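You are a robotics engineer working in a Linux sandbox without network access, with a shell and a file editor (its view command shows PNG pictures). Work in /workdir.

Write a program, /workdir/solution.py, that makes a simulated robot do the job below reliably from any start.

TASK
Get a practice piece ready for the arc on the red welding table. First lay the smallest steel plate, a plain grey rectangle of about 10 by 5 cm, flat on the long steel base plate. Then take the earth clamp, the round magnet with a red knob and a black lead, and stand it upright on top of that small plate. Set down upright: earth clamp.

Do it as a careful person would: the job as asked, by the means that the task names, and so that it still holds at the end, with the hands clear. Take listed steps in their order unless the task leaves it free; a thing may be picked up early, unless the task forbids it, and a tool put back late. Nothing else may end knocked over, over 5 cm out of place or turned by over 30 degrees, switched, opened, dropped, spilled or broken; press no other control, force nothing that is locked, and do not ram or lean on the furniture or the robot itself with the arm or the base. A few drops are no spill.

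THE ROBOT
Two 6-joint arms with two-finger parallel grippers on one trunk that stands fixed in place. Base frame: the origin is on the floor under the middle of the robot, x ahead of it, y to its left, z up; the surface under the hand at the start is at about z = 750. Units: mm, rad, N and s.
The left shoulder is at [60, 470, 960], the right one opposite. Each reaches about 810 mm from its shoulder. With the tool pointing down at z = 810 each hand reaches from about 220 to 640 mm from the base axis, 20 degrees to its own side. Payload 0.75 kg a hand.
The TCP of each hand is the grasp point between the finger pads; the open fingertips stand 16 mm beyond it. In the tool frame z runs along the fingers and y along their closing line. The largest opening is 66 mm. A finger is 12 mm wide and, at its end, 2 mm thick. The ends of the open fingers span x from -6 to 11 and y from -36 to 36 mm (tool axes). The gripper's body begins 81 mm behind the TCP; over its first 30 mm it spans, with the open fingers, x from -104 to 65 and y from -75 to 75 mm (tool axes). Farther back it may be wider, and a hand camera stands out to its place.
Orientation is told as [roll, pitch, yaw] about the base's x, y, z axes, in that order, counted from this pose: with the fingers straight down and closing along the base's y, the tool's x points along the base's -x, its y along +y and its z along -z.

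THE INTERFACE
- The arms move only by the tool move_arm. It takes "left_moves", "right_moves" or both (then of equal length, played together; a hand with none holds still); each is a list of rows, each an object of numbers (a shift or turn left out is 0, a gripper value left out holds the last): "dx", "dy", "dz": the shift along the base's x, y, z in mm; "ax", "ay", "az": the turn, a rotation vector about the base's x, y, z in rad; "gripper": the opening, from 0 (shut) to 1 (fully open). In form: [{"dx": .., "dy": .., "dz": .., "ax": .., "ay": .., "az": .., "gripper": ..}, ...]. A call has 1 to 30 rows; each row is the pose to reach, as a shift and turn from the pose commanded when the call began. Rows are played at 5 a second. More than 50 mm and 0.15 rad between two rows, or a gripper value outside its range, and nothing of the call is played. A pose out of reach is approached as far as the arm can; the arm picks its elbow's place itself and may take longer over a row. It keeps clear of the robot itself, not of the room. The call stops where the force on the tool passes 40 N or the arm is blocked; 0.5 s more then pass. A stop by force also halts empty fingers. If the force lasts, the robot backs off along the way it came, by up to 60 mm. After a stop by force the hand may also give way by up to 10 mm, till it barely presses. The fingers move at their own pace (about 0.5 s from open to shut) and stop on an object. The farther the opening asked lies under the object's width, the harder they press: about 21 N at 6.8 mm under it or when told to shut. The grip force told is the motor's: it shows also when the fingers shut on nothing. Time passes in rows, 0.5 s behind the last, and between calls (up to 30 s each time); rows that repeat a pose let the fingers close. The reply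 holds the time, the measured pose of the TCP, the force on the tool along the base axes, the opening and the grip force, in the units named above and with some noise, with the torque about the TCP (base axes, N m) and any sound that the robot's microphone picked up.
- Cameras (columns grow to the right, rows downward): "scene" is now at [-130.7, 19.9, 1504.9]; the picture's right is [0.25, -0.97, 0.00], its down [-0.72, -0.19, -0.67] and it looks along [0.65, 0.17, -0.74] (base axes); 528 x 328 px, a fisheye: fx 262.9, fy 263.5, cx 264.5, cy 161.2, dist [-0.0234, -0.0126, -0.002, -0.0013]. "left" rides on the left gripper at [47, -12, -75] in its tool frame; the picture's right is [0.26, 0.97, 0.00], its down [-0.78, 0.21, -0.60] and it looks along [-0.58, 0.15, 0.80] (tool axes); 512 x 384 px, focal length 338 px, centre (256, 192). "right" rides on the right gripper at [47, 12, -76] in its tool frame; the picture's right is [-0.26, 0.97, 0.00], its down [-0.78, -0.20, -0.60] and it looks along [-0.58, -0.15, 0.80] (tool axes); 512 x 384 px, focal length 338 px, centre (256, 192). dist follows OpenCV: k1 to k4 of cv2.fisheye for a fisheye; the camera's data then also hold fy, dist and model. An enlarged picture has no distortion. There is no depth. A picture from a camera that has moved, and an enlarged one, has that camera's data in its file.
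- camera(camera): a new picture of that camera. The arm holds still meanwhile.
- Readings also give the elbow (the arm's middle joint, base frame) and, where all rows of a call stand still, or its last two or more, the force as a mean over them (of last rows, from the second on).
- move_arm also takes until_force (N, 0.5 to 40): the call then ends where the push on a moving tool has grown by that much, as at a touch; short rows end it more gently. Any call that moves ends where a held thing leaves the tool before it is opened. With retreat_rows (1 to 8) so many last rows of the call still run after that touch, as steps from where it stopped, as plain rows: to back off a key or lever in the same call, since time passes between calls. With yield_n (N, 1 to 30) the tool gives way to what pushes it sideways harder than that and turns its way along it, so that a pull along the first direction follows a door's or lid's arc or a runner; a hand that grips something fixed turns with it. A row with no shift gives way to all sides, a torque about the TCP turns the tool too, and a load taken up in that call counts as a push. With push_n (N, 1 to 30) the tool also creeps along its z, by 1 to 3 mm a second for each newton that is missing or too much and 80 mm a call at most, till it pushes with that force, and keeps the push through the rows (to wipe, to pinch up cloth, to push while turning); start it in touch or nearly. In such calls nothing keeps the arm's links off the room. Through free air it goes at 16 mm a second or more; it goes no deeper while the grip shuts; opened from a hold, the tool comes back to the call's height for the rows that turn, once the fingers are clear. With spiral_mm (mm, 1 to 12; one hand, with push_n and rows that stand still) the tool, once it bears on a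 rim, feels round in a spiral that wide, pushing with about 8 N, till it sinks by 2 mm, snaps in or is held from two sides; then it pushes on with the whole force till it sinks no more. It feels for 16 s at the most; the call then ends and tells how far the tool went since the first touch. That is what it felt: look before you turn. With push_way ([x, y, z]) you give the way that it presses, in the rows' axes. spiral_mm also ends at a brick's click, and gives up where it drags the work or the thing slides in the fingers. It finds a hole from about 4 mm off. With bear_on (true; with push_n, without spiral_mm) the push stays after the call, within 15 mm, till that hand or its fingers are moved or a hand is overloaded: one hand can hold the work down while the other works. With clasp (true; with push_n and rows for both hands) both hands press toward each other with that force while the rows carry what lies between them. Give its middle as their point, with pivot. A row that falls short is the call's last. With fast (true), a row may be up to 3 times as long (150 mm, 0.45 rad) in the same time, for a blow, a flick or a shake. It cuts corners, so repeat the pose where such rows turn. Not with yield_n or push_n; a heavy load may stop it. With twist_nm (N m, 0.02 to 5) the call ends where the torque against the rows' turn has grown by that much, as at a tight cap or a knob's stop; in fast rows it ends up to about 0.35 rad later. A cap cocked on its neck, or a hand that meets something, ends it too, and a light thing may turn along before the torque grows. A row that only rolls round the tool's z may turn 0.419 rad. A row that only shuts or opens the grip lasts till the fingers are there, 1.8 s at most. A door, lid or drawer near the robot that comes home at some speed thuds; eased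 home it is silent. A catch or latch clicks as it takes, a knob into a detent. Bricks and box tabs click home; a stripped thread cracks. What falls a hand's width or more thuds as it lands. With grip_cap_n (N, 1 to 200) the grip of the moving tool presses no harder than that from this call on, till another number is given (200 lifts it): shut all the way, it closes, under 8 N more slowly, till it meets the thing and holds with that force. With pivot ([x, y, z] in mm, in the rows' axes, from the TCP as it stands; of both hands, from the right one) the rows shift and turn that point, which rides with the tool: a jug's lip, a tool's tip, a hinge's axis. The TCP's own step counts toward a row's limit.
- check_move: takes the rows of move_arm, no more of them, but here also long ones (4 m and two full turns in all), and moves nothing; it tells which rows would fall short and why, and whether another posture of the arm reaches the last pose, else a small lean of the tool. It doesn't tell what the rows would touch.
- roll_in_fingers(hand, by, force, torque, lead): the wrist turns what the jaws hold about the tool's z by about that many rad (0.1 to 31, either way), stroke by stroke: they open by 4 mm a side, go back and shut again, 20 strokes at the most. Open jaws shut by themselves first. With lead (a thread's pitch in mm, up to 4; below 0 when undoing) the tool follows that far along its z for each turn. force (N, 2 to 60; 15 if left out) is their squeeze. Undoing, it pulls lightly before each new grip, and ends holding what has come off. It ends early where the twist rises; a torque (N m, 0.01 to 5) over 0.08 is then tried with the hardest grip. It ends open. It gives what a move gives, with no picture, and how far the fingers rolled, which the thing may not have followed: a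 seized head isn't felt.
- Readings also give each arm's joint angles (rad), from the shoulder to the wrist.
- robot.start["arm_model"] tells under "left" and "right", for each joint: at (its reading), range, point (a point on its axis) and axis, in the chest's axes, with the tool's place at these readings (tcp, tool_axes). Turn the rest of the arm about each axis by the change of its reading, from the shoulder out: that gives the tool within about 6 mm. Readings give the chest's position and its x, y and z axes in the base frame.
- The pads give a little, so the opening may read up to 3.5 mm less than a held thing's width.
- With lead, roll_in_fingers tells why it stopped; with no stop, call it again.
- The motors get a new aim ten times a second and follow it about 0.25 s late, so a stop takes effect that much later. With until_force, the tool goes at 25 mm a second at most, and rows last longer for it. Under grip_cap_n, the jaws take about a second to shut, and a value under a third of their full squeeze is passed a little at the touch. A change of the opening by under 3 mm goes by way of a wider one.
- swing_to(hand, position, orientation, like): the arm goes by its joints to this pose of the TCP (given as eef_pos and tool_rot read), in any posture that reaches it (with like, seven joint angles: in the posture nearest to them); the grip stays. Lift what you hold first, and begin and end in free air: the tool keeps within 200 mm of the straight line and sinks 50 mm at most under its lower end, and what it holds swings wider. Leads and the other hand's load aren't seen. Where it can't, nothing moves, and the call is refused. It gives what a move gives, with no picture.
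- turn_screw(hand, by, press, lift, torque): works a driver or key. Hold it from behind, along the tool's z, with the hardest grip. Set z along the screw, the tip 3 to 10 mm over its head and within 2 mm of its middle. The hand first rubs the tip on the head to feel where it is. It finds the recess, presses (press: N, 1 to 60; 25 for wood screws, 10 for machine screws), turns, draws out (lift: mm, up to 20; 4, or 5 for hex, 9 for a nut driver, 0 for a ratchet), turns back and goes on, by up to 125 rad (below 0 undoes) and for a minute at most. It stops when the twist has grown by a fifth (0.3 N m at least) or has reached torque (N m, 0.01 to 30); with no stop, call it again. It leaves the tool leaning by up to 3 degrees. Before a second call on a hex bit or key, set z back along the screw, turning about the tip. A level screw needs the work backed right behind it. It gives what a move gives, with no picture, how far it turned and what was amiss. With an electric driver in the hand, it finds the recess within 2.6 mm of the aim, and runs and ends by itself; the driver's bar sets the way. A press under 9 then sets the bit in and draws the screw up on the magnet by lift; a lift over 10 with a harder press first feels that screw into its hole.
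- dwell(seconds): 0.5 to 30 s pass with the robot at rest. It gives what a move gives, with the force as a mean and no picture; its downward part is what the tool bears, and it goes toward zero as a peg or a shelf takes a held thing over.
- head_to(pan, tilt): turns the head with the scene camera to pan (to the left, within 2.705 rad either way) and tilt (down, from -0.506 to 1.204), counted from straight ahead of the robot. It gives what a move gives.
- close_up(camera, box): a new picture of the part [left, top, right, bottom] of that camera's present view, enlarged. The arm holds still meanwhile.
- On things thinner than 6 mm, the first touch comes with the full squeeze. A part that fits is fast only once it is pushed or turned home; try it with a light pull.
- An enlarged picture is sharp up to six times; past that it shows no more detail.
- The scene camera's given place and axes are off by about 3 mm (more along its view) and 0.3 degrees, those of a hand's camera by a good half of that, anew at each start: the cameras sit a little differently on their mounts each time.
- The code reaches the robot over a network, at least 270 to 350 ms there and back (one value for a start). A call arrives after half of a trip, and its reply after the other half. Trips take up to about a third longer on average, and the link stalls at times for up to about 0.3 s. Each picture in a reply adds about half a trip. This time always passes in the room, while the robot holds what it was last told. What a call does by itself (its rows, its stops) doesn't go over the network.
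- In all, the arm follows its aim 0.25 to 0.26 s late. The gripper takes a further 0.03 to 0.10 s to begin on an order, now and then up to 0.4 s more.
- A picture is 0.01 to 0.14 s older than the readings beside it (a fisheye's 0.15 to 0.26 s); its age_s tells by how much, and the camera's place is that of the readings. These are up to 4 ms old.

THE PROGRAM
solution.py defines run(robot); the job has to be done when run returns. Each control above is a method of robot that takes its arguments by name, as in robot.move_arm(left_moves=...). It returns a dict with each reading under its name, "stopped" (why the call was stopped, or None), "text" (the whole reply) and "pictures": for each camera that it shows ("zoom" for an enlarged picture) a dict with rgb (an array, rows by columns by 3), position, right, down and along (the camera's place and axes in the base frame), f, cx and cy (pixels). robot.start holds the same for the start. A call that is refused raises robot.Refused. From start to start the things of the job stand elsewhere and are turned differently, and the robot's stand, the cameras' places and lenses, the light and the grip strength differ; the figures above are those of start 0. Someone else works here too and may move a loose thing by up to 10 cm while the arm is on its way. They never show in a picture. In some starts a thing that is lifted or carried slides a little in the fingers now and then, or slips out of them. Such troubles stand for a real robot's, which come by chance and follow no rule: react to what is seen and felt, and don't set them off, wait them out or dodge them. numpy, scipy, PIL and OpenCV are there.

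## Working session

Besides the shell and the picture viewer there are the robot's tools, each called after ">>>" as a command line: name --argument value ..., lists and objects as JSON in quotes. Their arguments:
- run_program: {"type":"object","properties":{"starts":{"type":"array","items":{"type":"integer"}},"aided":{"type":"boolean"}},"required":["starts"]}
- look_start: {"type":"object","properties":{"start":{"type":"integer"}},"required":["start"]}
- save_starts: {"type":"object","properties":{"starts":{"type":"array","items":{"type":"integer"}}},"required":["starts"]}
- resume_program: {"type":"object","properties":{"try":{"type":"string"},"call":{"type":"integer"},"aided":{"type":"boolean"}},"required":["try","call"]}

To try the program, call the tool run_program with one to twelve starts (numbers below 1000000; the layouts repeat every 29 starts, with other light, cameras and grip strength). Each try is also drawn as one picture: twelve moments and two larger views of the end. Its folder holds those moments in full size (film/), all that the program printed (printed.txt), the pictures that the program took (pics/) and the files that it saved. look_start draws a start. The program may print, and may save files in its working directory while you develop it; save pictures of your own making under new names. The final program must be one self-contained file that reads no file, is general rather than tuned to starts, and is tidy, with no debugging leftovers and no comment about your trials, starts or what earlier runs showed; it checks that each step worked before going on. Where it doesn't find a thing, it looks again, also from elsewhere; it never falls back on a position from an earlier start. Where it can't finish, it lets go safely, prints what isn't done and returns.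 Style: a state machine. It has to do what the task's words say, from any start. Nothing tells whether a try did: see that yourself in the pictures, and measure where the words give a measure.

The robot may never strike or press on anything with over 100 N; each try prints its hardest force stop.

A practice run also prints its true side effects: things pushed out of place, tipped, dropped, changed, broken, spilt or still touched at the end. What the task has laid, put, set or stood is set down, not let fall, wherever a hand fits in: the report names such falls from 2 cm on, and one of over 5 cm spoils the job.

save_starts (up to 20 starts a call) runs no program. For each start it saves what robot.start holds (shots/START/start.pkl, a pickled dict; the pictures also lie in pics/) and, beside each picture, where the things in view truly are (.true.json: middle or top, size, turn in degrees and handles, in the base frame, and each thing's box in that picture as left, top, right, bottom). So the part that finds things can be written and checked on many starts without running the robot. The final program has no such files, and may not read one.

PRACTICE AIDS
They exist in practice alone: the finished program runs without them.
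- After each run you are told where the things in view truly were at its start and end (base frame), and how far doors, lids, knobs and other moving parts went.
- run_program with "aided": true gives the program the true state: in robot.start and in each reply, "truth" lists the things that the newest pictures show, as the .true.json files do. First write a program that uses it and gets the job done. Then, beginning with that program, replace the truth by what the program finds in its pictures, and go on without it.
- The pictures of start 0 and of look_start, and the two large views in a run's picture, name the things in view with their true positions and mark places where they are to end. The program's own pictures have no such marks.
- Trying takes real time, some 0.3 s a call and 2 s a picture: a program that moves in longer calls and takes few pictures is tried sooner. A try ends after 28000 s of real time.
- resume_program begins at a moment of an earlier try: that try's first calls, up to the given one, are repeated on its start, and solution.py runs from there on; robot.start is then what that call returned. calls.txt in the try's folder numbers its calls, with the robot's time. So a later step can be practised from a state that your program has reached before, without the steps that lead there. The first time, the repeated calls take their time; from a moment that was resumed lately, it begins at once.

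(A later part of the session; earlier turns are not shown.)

View /workdir/dev/m0.png

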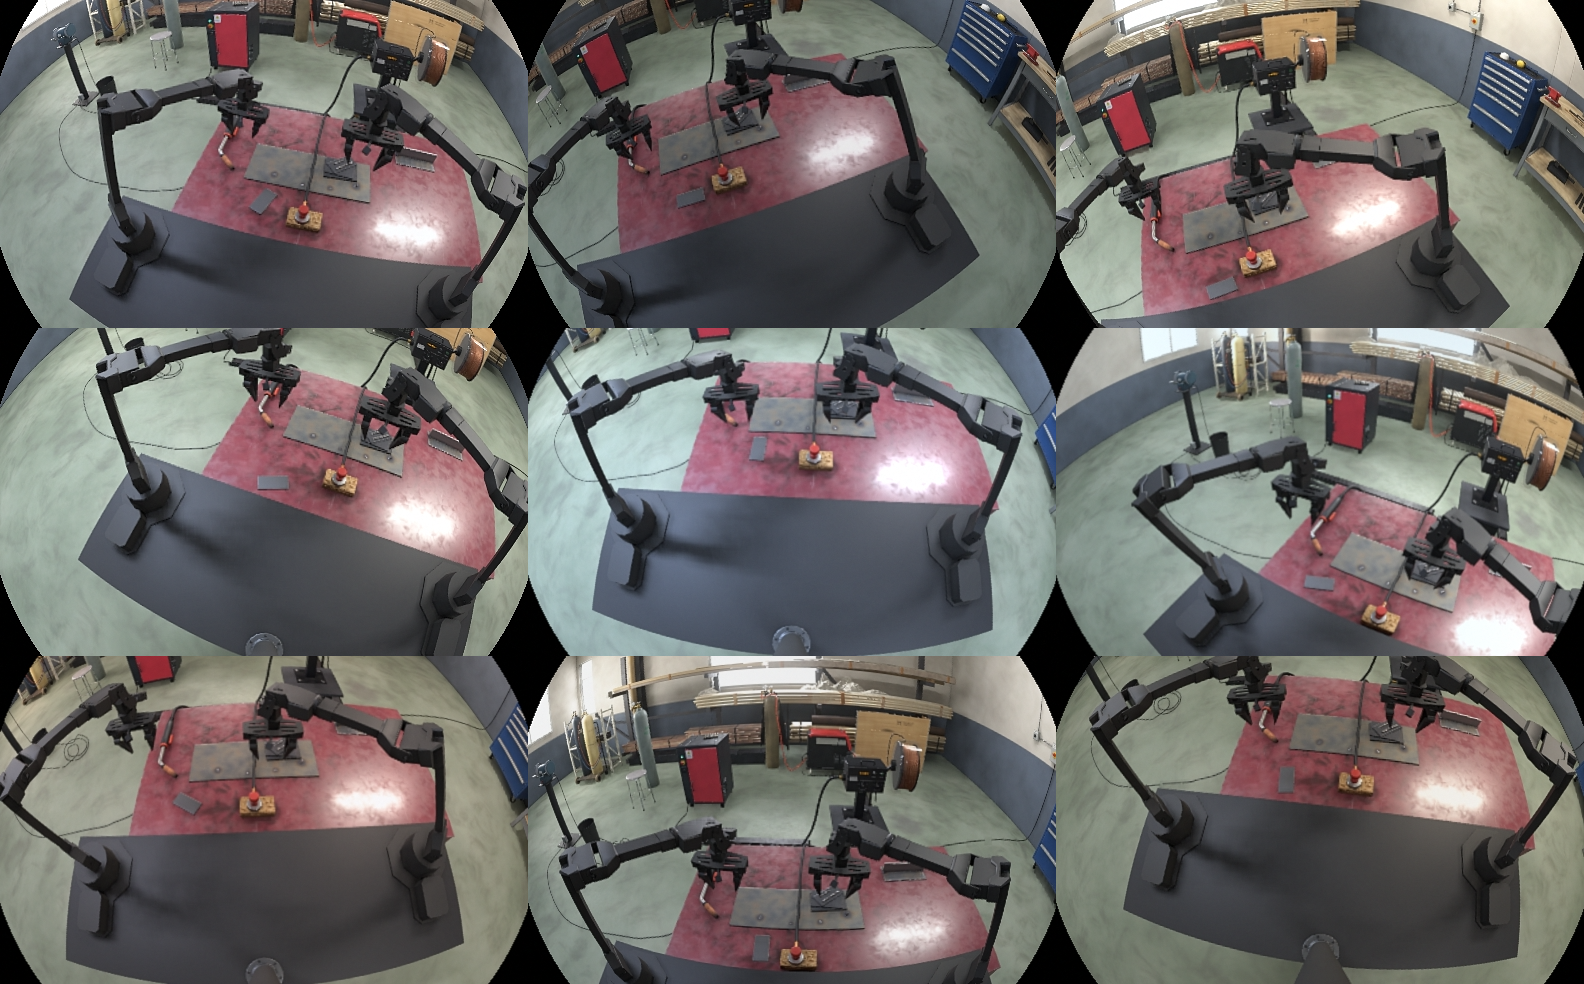

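```bash
cd /workdir; cat > solution.py <<'E'
import numpy as np, pickle, cv2
from scipy.spatial.transform import Rotation as Rot
R0=np.diag([-1.,1.,-1.])
LOG=[]
def run(robot):
    st={'r':robot.start}
    def call(name,**k):
        r=getattr(robot,name)(**k)
        LOG.append((name,k,r))
        print(name,{a:b for a,b in k.items() if 'moves' not in a},'->',list(r.get('pictures',{}).keys()),r.get('stopped'))
        print(r['text'])
        if 'left_eef_pos' in r: st['r']=r
        return r
    def pose(h):
        r=st['r']; return np.array(r[h+'_eef_pos']),Rot.from_euler('xyz',r[h+'_tool_rot'])
    def go(h,p,rpy,**k):
        p0,r0=pose(h); d=np.array(p)-p0; w=(Rot.from_euler('xyz',rpy)*r0.inv()).as_rotvec()
        n=int(max(2,np.ceil(np.linalg.norm(d)/30),np.ceil(np.linalg.norm(w)/0.12)))
        rows=[dict(zip(['dx','dy','dz','ax','ay','az'],map(float,np.r_[d,w]*(i+1)/n))) for i in range(n)]
        return call('move_arm',**{h+'_moves':rows},**k)
    T={t['name']:t for t in robot.start['truth']}
    print(robot.start['truth'])
    call('head_to',pan=0.1,tilt=0.9)
    call('close_up',camera='scene',box=[150,90,380,250])
    call('close_up',camera='scene',box=[230,150,330,225])
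    c=np.array(T['steel coupon']['centre']); b=np.array(T['steel base plate']['centre']); k=np.array(T['magnetic earth clamp']['centre'])
    y=np.radians(T['steel coupon']['yaw'])
    go('right',[300,-300,1000],[0,0,0])
    call('close_up',camera='scene',box=[200,100,340,200])
    for z in (150,90,50):
        go('left',c+[0,0,z],[0,0,y]); go('left',c+[0,0,z],[0,0,y]); call('camera',camera='left')
    call('close_up',camera='scene',box=[180,130,280,205])
    go('left',c+[0,0,170],[0,0,0])
    go('left',b+[-50,100,150],[0,0,0]);call('camera',camera='left')
    go('left',k+[0,0,130],[0,0,0]);call('camera',camera='left')
    go('left',k+[0,0,70],[0,0,0]);call('camera',camera='left')
    call('close_up',camera='scene',box=[230,150,330,225])
    pickle.dump(LOG,open('log.pkl','wb'))
E
```

```text
(no output)
```

>>> run_program --starts '[0]' --aided true

```text
start 0: the program ran to its end; ended at 25 s after 23 calls; force stops 0; side effects: none; picture: runs/003_start0/film.png
truly, at the start (base frame, mm): steel coupon middle [347.0, 149.0, 753.0], turned -21.0 degrees; steel base plate middle [517.0, 9.0, 754.0], turned -90.0 degrees; magnetic earth clamp middle [309.0, 9.0, 808.0], turned -90.0 degrees; gas nozzle middle [473.0, 321.0, 762.0], turned -40.0 degrees; sanding block middle [301.0, 0.0, 765.0], turned -90.0 degrees; torch trigger middle [646.0, 351.0, 766.0], slid to -0.0 (shut 0.0, open 5.0); welding torch middle [626.0, 340.0, 765.0], turned -40.0 degrees; thin test plate middle [552.0, -98.0, 769.0], turned -95.0 degrees; thick test plate middle [548.0, -103.0, 762.0], turned -87.0 degrees; welded test plate middle [568.0, -105.0, 774.0], turned -52.0 degrees
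truly, at the end (base frame, mm): steel coupon middle [347.0, 149.0, 753.0], turned -21.0 degrees; steel base plate middle [517.0, 9.0, 754.0], turned -90.0 degrees; magnetic earth clamp middle [309.0, 9.0, 808.0], turned -90.0 degrees; sanding block middle [301.0, 0.0, 765.0], turned -90.0 degrees; thin test plate middle [552.0, -98.0, 769.0], turned -95.0 degrees; thick test plate middle [548.0, -103.0, 762.0], turned -87.0 degrees; welded test plate middle [568.0, -105.0, 774.0], turned -52.0 degrees; gas nozzle middle [473.0, 321.0, 762.0], turned -40.0 degrees
truly, parts that move: torch trigger slides from 0 (shut) to 5 (open) mm: -0 at the start, -0 to -0 on the way, -0 at the end
dth: 65.9
left_grip_force: 0.1
left_joint angles: [0.728, 0.705, 0.0, 0.976, 0.003, 1.431, 0.735]
left_elbow: [236.6, 311.5, 1151.3]
right_eef_pos: [299.6, -300.9, 1002.1]
right_tool_rot: [0.005, 0.009, 0.0]
right_force: [5.9, 4.4, 0.0]
right_wrist_torque: [-0.11, 0.09, 0.0]
right_gripper_width: 66.2
right_grip_force: 0.1
right_joint angles: [0.609, -0.192, 0.0, 1.979, 0.01, 1.361, 0.606]
right_elbow: [60.7, -468.3, 1266.1]
left joints allow a turn about the tool's z of: [3.665, -2.269]
chest position: [0.0, -0.0, 960.0]
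chest axes: [[1.0, 0.0, 0.0], [0.0, 1.0, 0.0], [0.0, 0.0, 1.0]]
head pan, tilt: [0.098, 0.901]
camera {'camera': 'left'} -> ['left'] None
taken
move_arm {} -> [] None
t: 21.9
left_eef_pos: [311.2, 9.4, 923.7]
left_tool_rot: [0.021, 0.01, 0.0]
left_force: [-3.7, 8.6, -7.1]
left_wrist_torque: [-0.23, -0.19, -0.05]
left_gripper_width: 65.9
left_grip_force: 0.1
left_joint angles: [1.072, 0.663, 0.0, 1.03, 0.0, 1.473, 1.07]
left_elbow: [167.5, 266.8, 1160.4]
right_eef_pos: [299.5, -301.0, 1002.2]
right_tool_rot: [0.005, 0.009, 0.0]
right_force: [5.1, 4.0, 0.3]
right_wrist_torque: [-0.11, 0.06, -0.02]
right_gripper_width: 66.2
right_grip_force: 0.0
right_joint angles: [0.609, -0.194, 0.0, 1.979, 0.01, 1.36, 0.606]
right_elbow: [61.1, -472.4, 1262.9]
left joints allow a turn about the tool's z of: [4.014, -1.92]
chest position: [0.0, -0.0, 960.0]
chest axes: [[1.0, 0.0, 0.0], [0.0, 1.0, 0.0], [0.0, 0.0, 1.0]]
head pan, tilt: [0.098, 0.901]
camera {'camera': 'left'} -> ['left'] None
taken
move_arm {} -> [] None
t: 23.6
left_eef_pos: [310.3, 7.8, 888.7]
left_tool_rot: [-0.01, -0.007, 0.0]
left_force: [6.0, -11.5, 3.2]
left_wrist_torque: [0.23, 0.27, 0.03]
left_gripper_width: 65.9
left_grip_force: 0.0
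left_joint angles: [1.075, 0.663, 0.0, 1.147, -0.002, 1.319, 1.073]
left_elbow: [168.8, 268.3, 1158.9]
right_eef_pos: [299.5, -301.0, 1002.3]
right_tool_rot: [0.005, 0.009, 0.0]
right_force: [3.8, 3.3, 0.2]
right_wrist_torque: [-0.09, 0.07, -0.03]
right_gripper_width: 66.2
right_grip_force: 0.0
right_joint angles: [0.609, -0.194, 0.0, 1.979, 0.01, 1.36, 0.606]
right_elbow: [61.6, -470.1, 1267.5]
left joints allow a turn about the tool's z of: [4.014, -1.92]
chest position: [0.0, -0.0, 960.0]
chest axes: [[1.0, 0.0, 0.0], [0.0, 1.0, 0.0], [0.0, 0.0, 1.0]]
head pan, tilt: [0.098, 0.901]
camera {'camera': 'left'} -> ['left'] None
taken
close_up {'camera': 'scene', 'box': [230, 150, 330, 225]} -> ['zoom'] None
5.08 times; it has an f, cx and cy of its own
```

```bash
cd /workdir; ls -R runs/003_start0; cat runs/003_start0/calls.txt; grep -E "^(move_arm|left_eef|left_tool|left_force|t:|close|head_to|camera)" runs/003_start0/printed.txt; cat runs/003_start0/pics/*zoom.json
```

```text
runs/003_start0:
calls.txt
film
film.png
log.pkl
pics
printed.txt
solution.py

runs/003_start0/film:
00_0s.png
01_0s.png
02_7s.png
03_7s.png
04_13s.png
05_13s.png
06_19s.png
07_19s.png
08_24s.png
09_24s.png
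10_25s.png
11_25s.png

runs/003_start0/pics:
000_left.json
000_left.png
000_right.json
000_right.png
000_scene.json
000_scene.png
002_zoom.json
002_zoom.png
003_zoom.json
003_zoom.png
005_zoom.json
005_zoom.png
009_left.json
009_left.png
012_left.json
012_left.png
016_left.json
016_left.png
017_zoom.json
017_zoom.png
021_left.json
021_left.png
023_left.json
023_left.png
025_left.json
025_left.png
026_zoom.json
026_zoom.png
1 1.3 s head_to
2 1.6 s close_up
3 2.1 s close_up
4 4.5 s move_arm
5 4.9 s close_up
6 7.1 s move_arm
7 8.3 s move_arm
8 8.7 s camera
9 10.1 s move_arm
10 11.3 s move_arm
11 11.6 s camera
12 13.1 s move_arm
13 14.3 s move_arm
14 14.7 s camera
15 15.2 s close_up
16 17.2 s move_arm
17 19.0 s move_arm
18 19.3 s camera
19 21.9 s move_arm
20 22.2 s camera
21 23.6 s move_arm
22 24.0 s camera
23 24.5 s close_up
head_to {'pan': 0.1, 'tilt': 0.9} -> [] None
t: 1.3
left_eef_pos: [441.4, 247.3, 966.6]
left_tool_rot: [0.007, 0.012, -0.002]
left_force: [4.4, -2.8, 2.4]
close_up {'camera': 'scene', 'box': [150, 90, 380, 250]} -> ['zoom'] None
close_up {'camera': 'scene', 'box': [230, 150, 330, 225]} -> ['zoom'] None
move_arm {} -> [] None
t: 4.5
left_eef_pos: [441.3, 247.3, 966.4]
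left_tool_rot: [0.007, 0.012, -0.002]
left_force: [2.5, -2.1, 1.9]
close_up {'camera': 'scene', 'box': [200, 100, 340, 200]} -> ['zoom'] None
move_arm {} -> [] None
t: 7.1
left_eef_pos: [348.2, 149.4, 910.8]
left_tool_rot: [-0.009, -0.014, -0.36]
left_force: [3.1, -1.6, 5.2]
move_arm {} -> [] None
t: 8.3
left_eef_pos: [346.5, 149.1, 902.5]
left_tool_rot: [0.002, -0.002, -0.368]
left_force: [-1.0, 1.4, 4.2]
camera {'camera': 'left'} -> ['left'] None
move_arm {} -> [] None
t: 10.1
left_eef_pos: [346.6, 148.4, 844.7]
left_tool_rot: [-0.002, 0.002, -0.371]
left_force: [1.8, -2.8, 5.8]
move_arm {} -> [] None
t: 11.3
left_eef_pos: [346.4, 148.9, 841.8]
left_tool_rot: [-0.002, 0.002, -0.371]
left_force: [2.2, -2.8, 5.5]
camera {'camera': 'left'} -> ['left'] None
move_arm {} -> [] None
t: 13.1
left_eef_pos: [346.8, 148.5, 803.7]
left_tool_rot: [-0.003, -0.002, -0.365]
left_force: [1.5, -3.3, 4.7]
move_arm {} -> [] None
t: 14.3
left_eef_pos: [347.1, 149.5, 801.5]
left_tool_rot: [0.002, -0.002, -0.368]
left_force: [0.4, -0.4, 4.8]
camera {'camera': 'left'} -> ['left'] None
close_up {'camera': 'scene', 'box': [180, 130, 280, 205]} -> ['zoom'] None
move_arm {} -> [] None
t: 17.2
left_eef_pos: [345.8, 152.4, 904.2]
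left_tool_rot: [0.038, 0.03, -0.005]
left_force: [-1.7, 1.4, -8.0]
move_arm {} -> [] None
t: 19.0
left_eef_pos: [465.7, 107.8, 917.2]
left_tool_rot: [-0.022, -0.021, 0.009]
left_force: [-17.7, 15.5, -3.8]
camera {'camera': 'left'} -> ['left'] None
move_arm {} -> [] None
t: 21.9
left_eef_pos: [311.2, 9.4, 923.7]
left_tool_rot: [0.021, 0.01, 0.0]
left_force: [-3.7, 8.6, -7.1]
camera {'camera': 'left'} -> ['left'] None
move_arm {} -> [] None
t: 23.6
left_eef_pos: [310.3, 7.8, 888.7]
left_tool_rot: [-0.01, -0.007, 0.0]
left_force: [6.0, -11.5, 3.2]
camera {'camera': 'left'} -> ['left'] None
close_up {'camera': 'scene', 'box': [230, 150, 330, 225]} -> ['zoom'] None
{"position": [-131.9, 7.3, 1499.9], "right": [0.0977, -0.9952, 0.0], "down": [-0.7804, -0.0766, -0.6205], "along": [0.6176, 0.0606, -0.7842], "f": 535.3, "cx": 262.5, "cy": 242.2, "age_s": 0.232}{"position": [-131.9, 7.3, 1499.9], "right": [0.0977, -0.9952, 0.0], "down": [-0.7804, -0.0766, -0.6205], "along": [0.6176, 0.0606, -0.7842], "f": 1336.5, "cx": 180.0, "cy": 124.0, "age_s": 0.221}{"position": [-131.9, 7.3, 1499.9], "right": [0.0977, -0.9952, 0.0], "down": [-0.7804, -0.0766, -0.6205], "along": [0.6176, 0.0606, -0.7842], "f": 946.2, "cx": 242.2, "cy": 306.9, "age_s": 0.205}{"position": [-131.9, 7.3, 1499.9], "right": [0.0977, -0.9952, 0.0], "down": [-0.7804, -0.0766, -0.6205], "along": [0.6176, 0.0606, -0.7842], "f": 1329.5, "cx": 448.2, "cy": 230.2, "age_s": 0.231}{"position": [-131.9, 7.3, 1499.9], "right": [0.0977, -0.9952, 0.0], "down": [-0.7804, -0.0766, -0.6205], "along": [0.6176, 0.0606, -0.7842], "f": 1336.5, "cx": 180.0, "cy": 124.0, "age_s": 0.216}
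```

View /workdir/runs/003_start0/film.png

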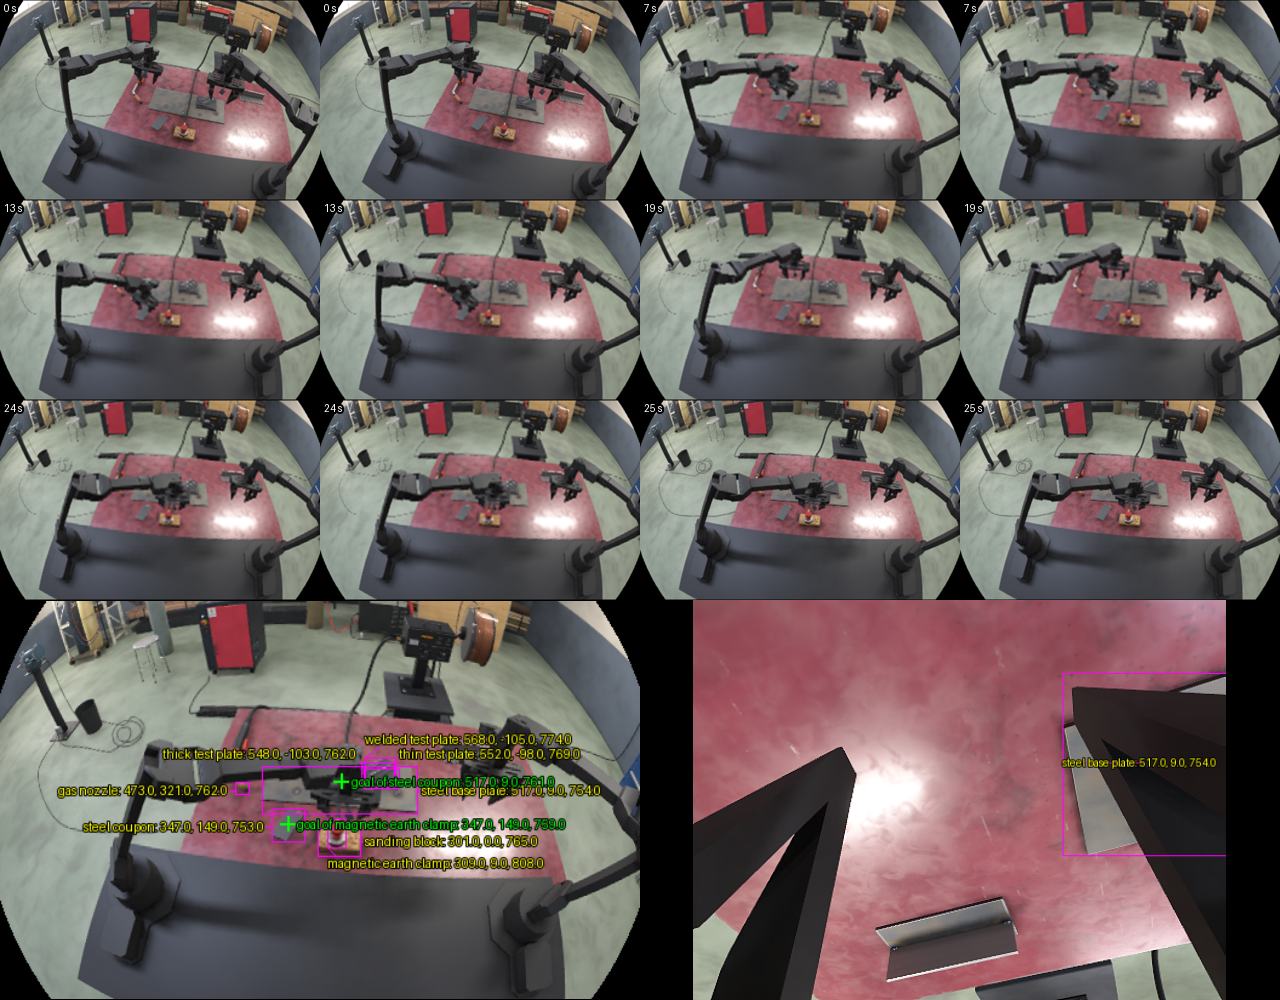

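```bash
cd /workdir; cat > dev/mont.py <<'E'
import sys,numpy as np
from PIL import Image,ImageDraw
def mont(files,out,cols=3,w=528,h=400):
    rows=(len(files)+cols-1)//cols
    M=Image.new('RGB',(cols*w,rows*h))
    for i,f in enumerate(files):
        im=Image.open(f).convert('RGB') if isinstance(f,str) else Image.fromarray(f)
        im.thumbnail((w,h))
        if isinstance(f,str): ImageDraw.Draw(im).text((2,2),'/'.join(f.split('/')[-3:]),fill=(255,255,0))
        M.paste(im,((i%cols)*w,(i//cols)*h))
    M.save(out)
if __name__=='__main__': mont(sys.argv[3:],sys.argv[1],int(sys.argv[2]))
E
P=runs/003_start0/pics; python3 dev/mont.py dev/a.png 3 $P/*zoom.png;  python3 dev/mont.py dev/b.png 3 $P/009_left.png $P/01*left.png $P/02*left.png; python3 -c "
from PIL import Image;import glob
for f in sorted(glob.glob('$P/*zoom.png')): print(Image.open(f).size)"
```

```text
(528, 528)
(528, 528)
(528, 528)
(528, 528)
(528, 528)
```

View /workdir/dev/a.png

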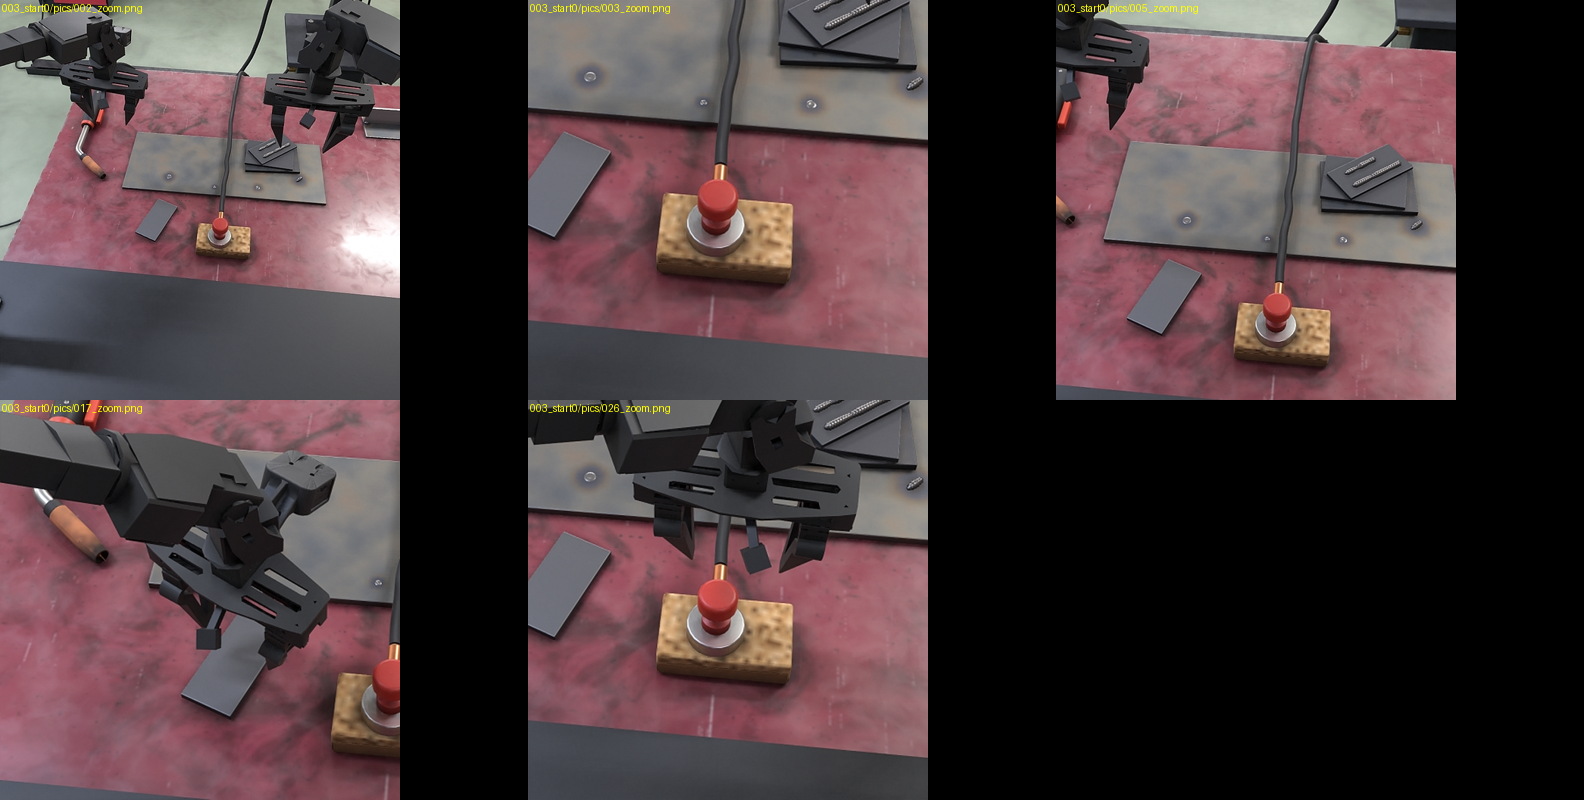

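View /workdir/dev/b.png

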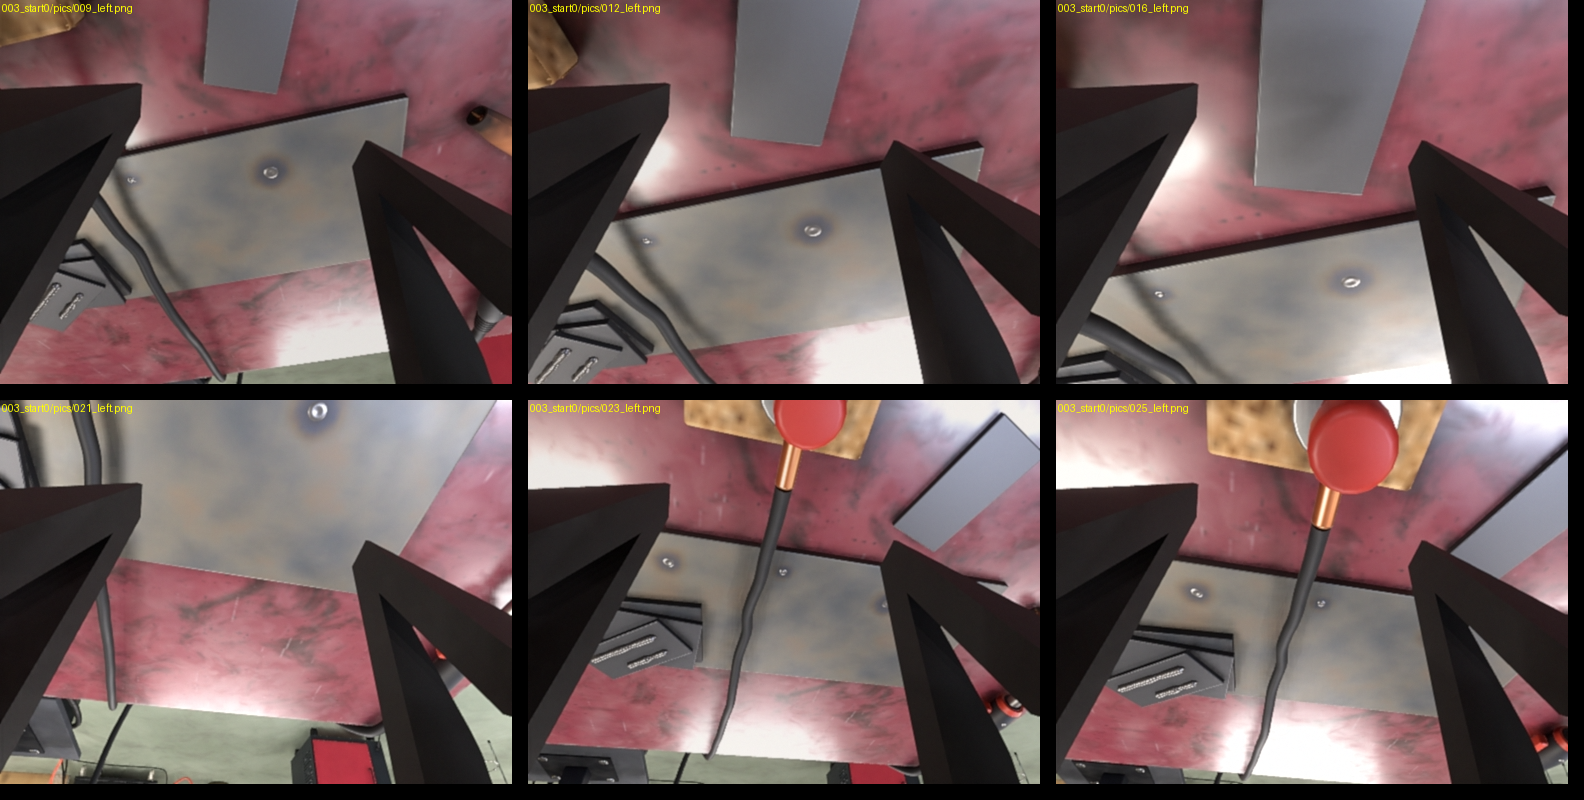

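```bash
cd /workdir; cat > dev/e1.py <<'E'
import pickle,numpy as np,cv2
from PIL import Image
L=pickle.load(open('runs/003_start0/log.pkl','rb'))
def proj(p,X):
    d=X-p['position']; R=np.array([p['right'],p['down'],p['along']]); c=d@R.T
    return np.stack([p['cx']+p['f']*c[...,0]/c[...,2],p['cy']+p['f']*c[...,1]/c[...,2]],-1)
xs=np.arange(800,100,-1.);ys=np.arange(450,-250,-1.)
G=np.stack(list(np.meshgrid(xs,ys,indexing='ij'))+[np.full((700,700),750.)],-1)
out=[]
for n,k,r in L:
    for c,p in r.get('pictures',{}).items():
        uv=proj(p,G).astype(np.float32)-0.5
        o=cv2.remap(p['rgb'],uv[...,0],uv[...,1],cv2.INTER_LINEAR)
        for t in [t for t in r['truth'] if t['name'] in('steel coupon','steel base plate')]:
            a=np.radians(t['yaw']);u=np.array([np.cos(a),np.sin(a)]);v=np.array([-u[1],u[0]])
            P=np.array([np.array(t['centre'][:2])+s*u*t['size'][0]/2+q*v*t['size'][1]/2 for s,q in[(1,1),(1,-1),(-1,-1),(-1,1)]])
            cv2.polylines(o,[np.c_[450-P[:,1],800-P[:,0]].round().astype(np.int32)],True,(0,255,0),1)
        out.append(o)
print(len(out))
Image.fromarray(np.vstack([np.hstack([out[0],out[2]]),np.hstack([out[3],out[7]])])).save('dev/a.png')
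print(L[7][2]['truth'])
E
python3 dev/e1.py
```

```text
11
[{'name': 'steel coupon', 'centre': [347.0, 149.0, 753.0], 'size': [100.0, 50.0, 6.0], 'yaw': -21.0, 'tilt': 0, 'foot_top_z': [750.0, 756.0]}, {'name': 'steel base plate', 'centre': [517.0, 9.0, 754.0], 'size': [470.0, 185.0, 8.0], 'yaw': -90.0, 'tilt': 0, 'foot_top_z': [750.0, 758.0]}, {'name': 'magnetic earth clamp', 'centre': [309.0, 9.0, 808.0], 'size': [48.0, 74.0, 56.0], 'yaw': -90.0, 'tilt': 1, 'foot_top_z': [780.0, 836.0]}, {'name': 'sanding block', 'centre': [301.0, 0.0, 765.0], 'size': [110.0, 62.0, 30.0], 'yaw': -90.0, 'tilt': 0, 'foot_top_z': [750.0, 780.0]}, {'name': 'gas nozzle', 'centre': [473.0, 321.0, 762.0], 'size': [21.0, 20.0, 70.0], 'yaw': -40.0, 'tilt': 95, 'foot_top_z': [749.0, 776.0]}, {'name': 'thin test plate', 'centre': [552.0, -98.0, 769.0], 'size': [115.0, 80.0, 6.0], 'yaw': -95.0, 'tilt': 0, 'foot_top_z': [766.0, 772.0]}, {'name': 'thick test plate', 'centre': [548.0, -103.0, 762.0], 'size': [130.0, 90.0, 8.0], 'yaw': -87.0, 'tilt': 0, 'foot_top_z': [758.0, 766.0]}, {'name': 'welded test plate', 'centre': [568.0, -105.0, 774.0], 'size': [110.0, 55.0, 5.0], 'yaw': -52.0, 'tilt': 0, 'foot_top_z': [772.0, 777.0]}, {'name': 'torch trigger', 'centre': [646.0, 351.0, 766.0], 'handles': [[648.0, 345.0, 765.0]], 'moves': 'slides', 'axis': [0.0, 0.99, 0.11], 'now': -0.0, 'shut_open': [0.0, 5.0]}, {'name': 'welding torch', 'centre': [626.0, 340.0, 765.0], 'size': [230.0, 37.0, 289.0], 'yaw': -40.0, 'tilt': 95, 'foot_top_z': [726.0, 803.0], 'handles': [[703.0, 375.0, 768.0]]}]
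```

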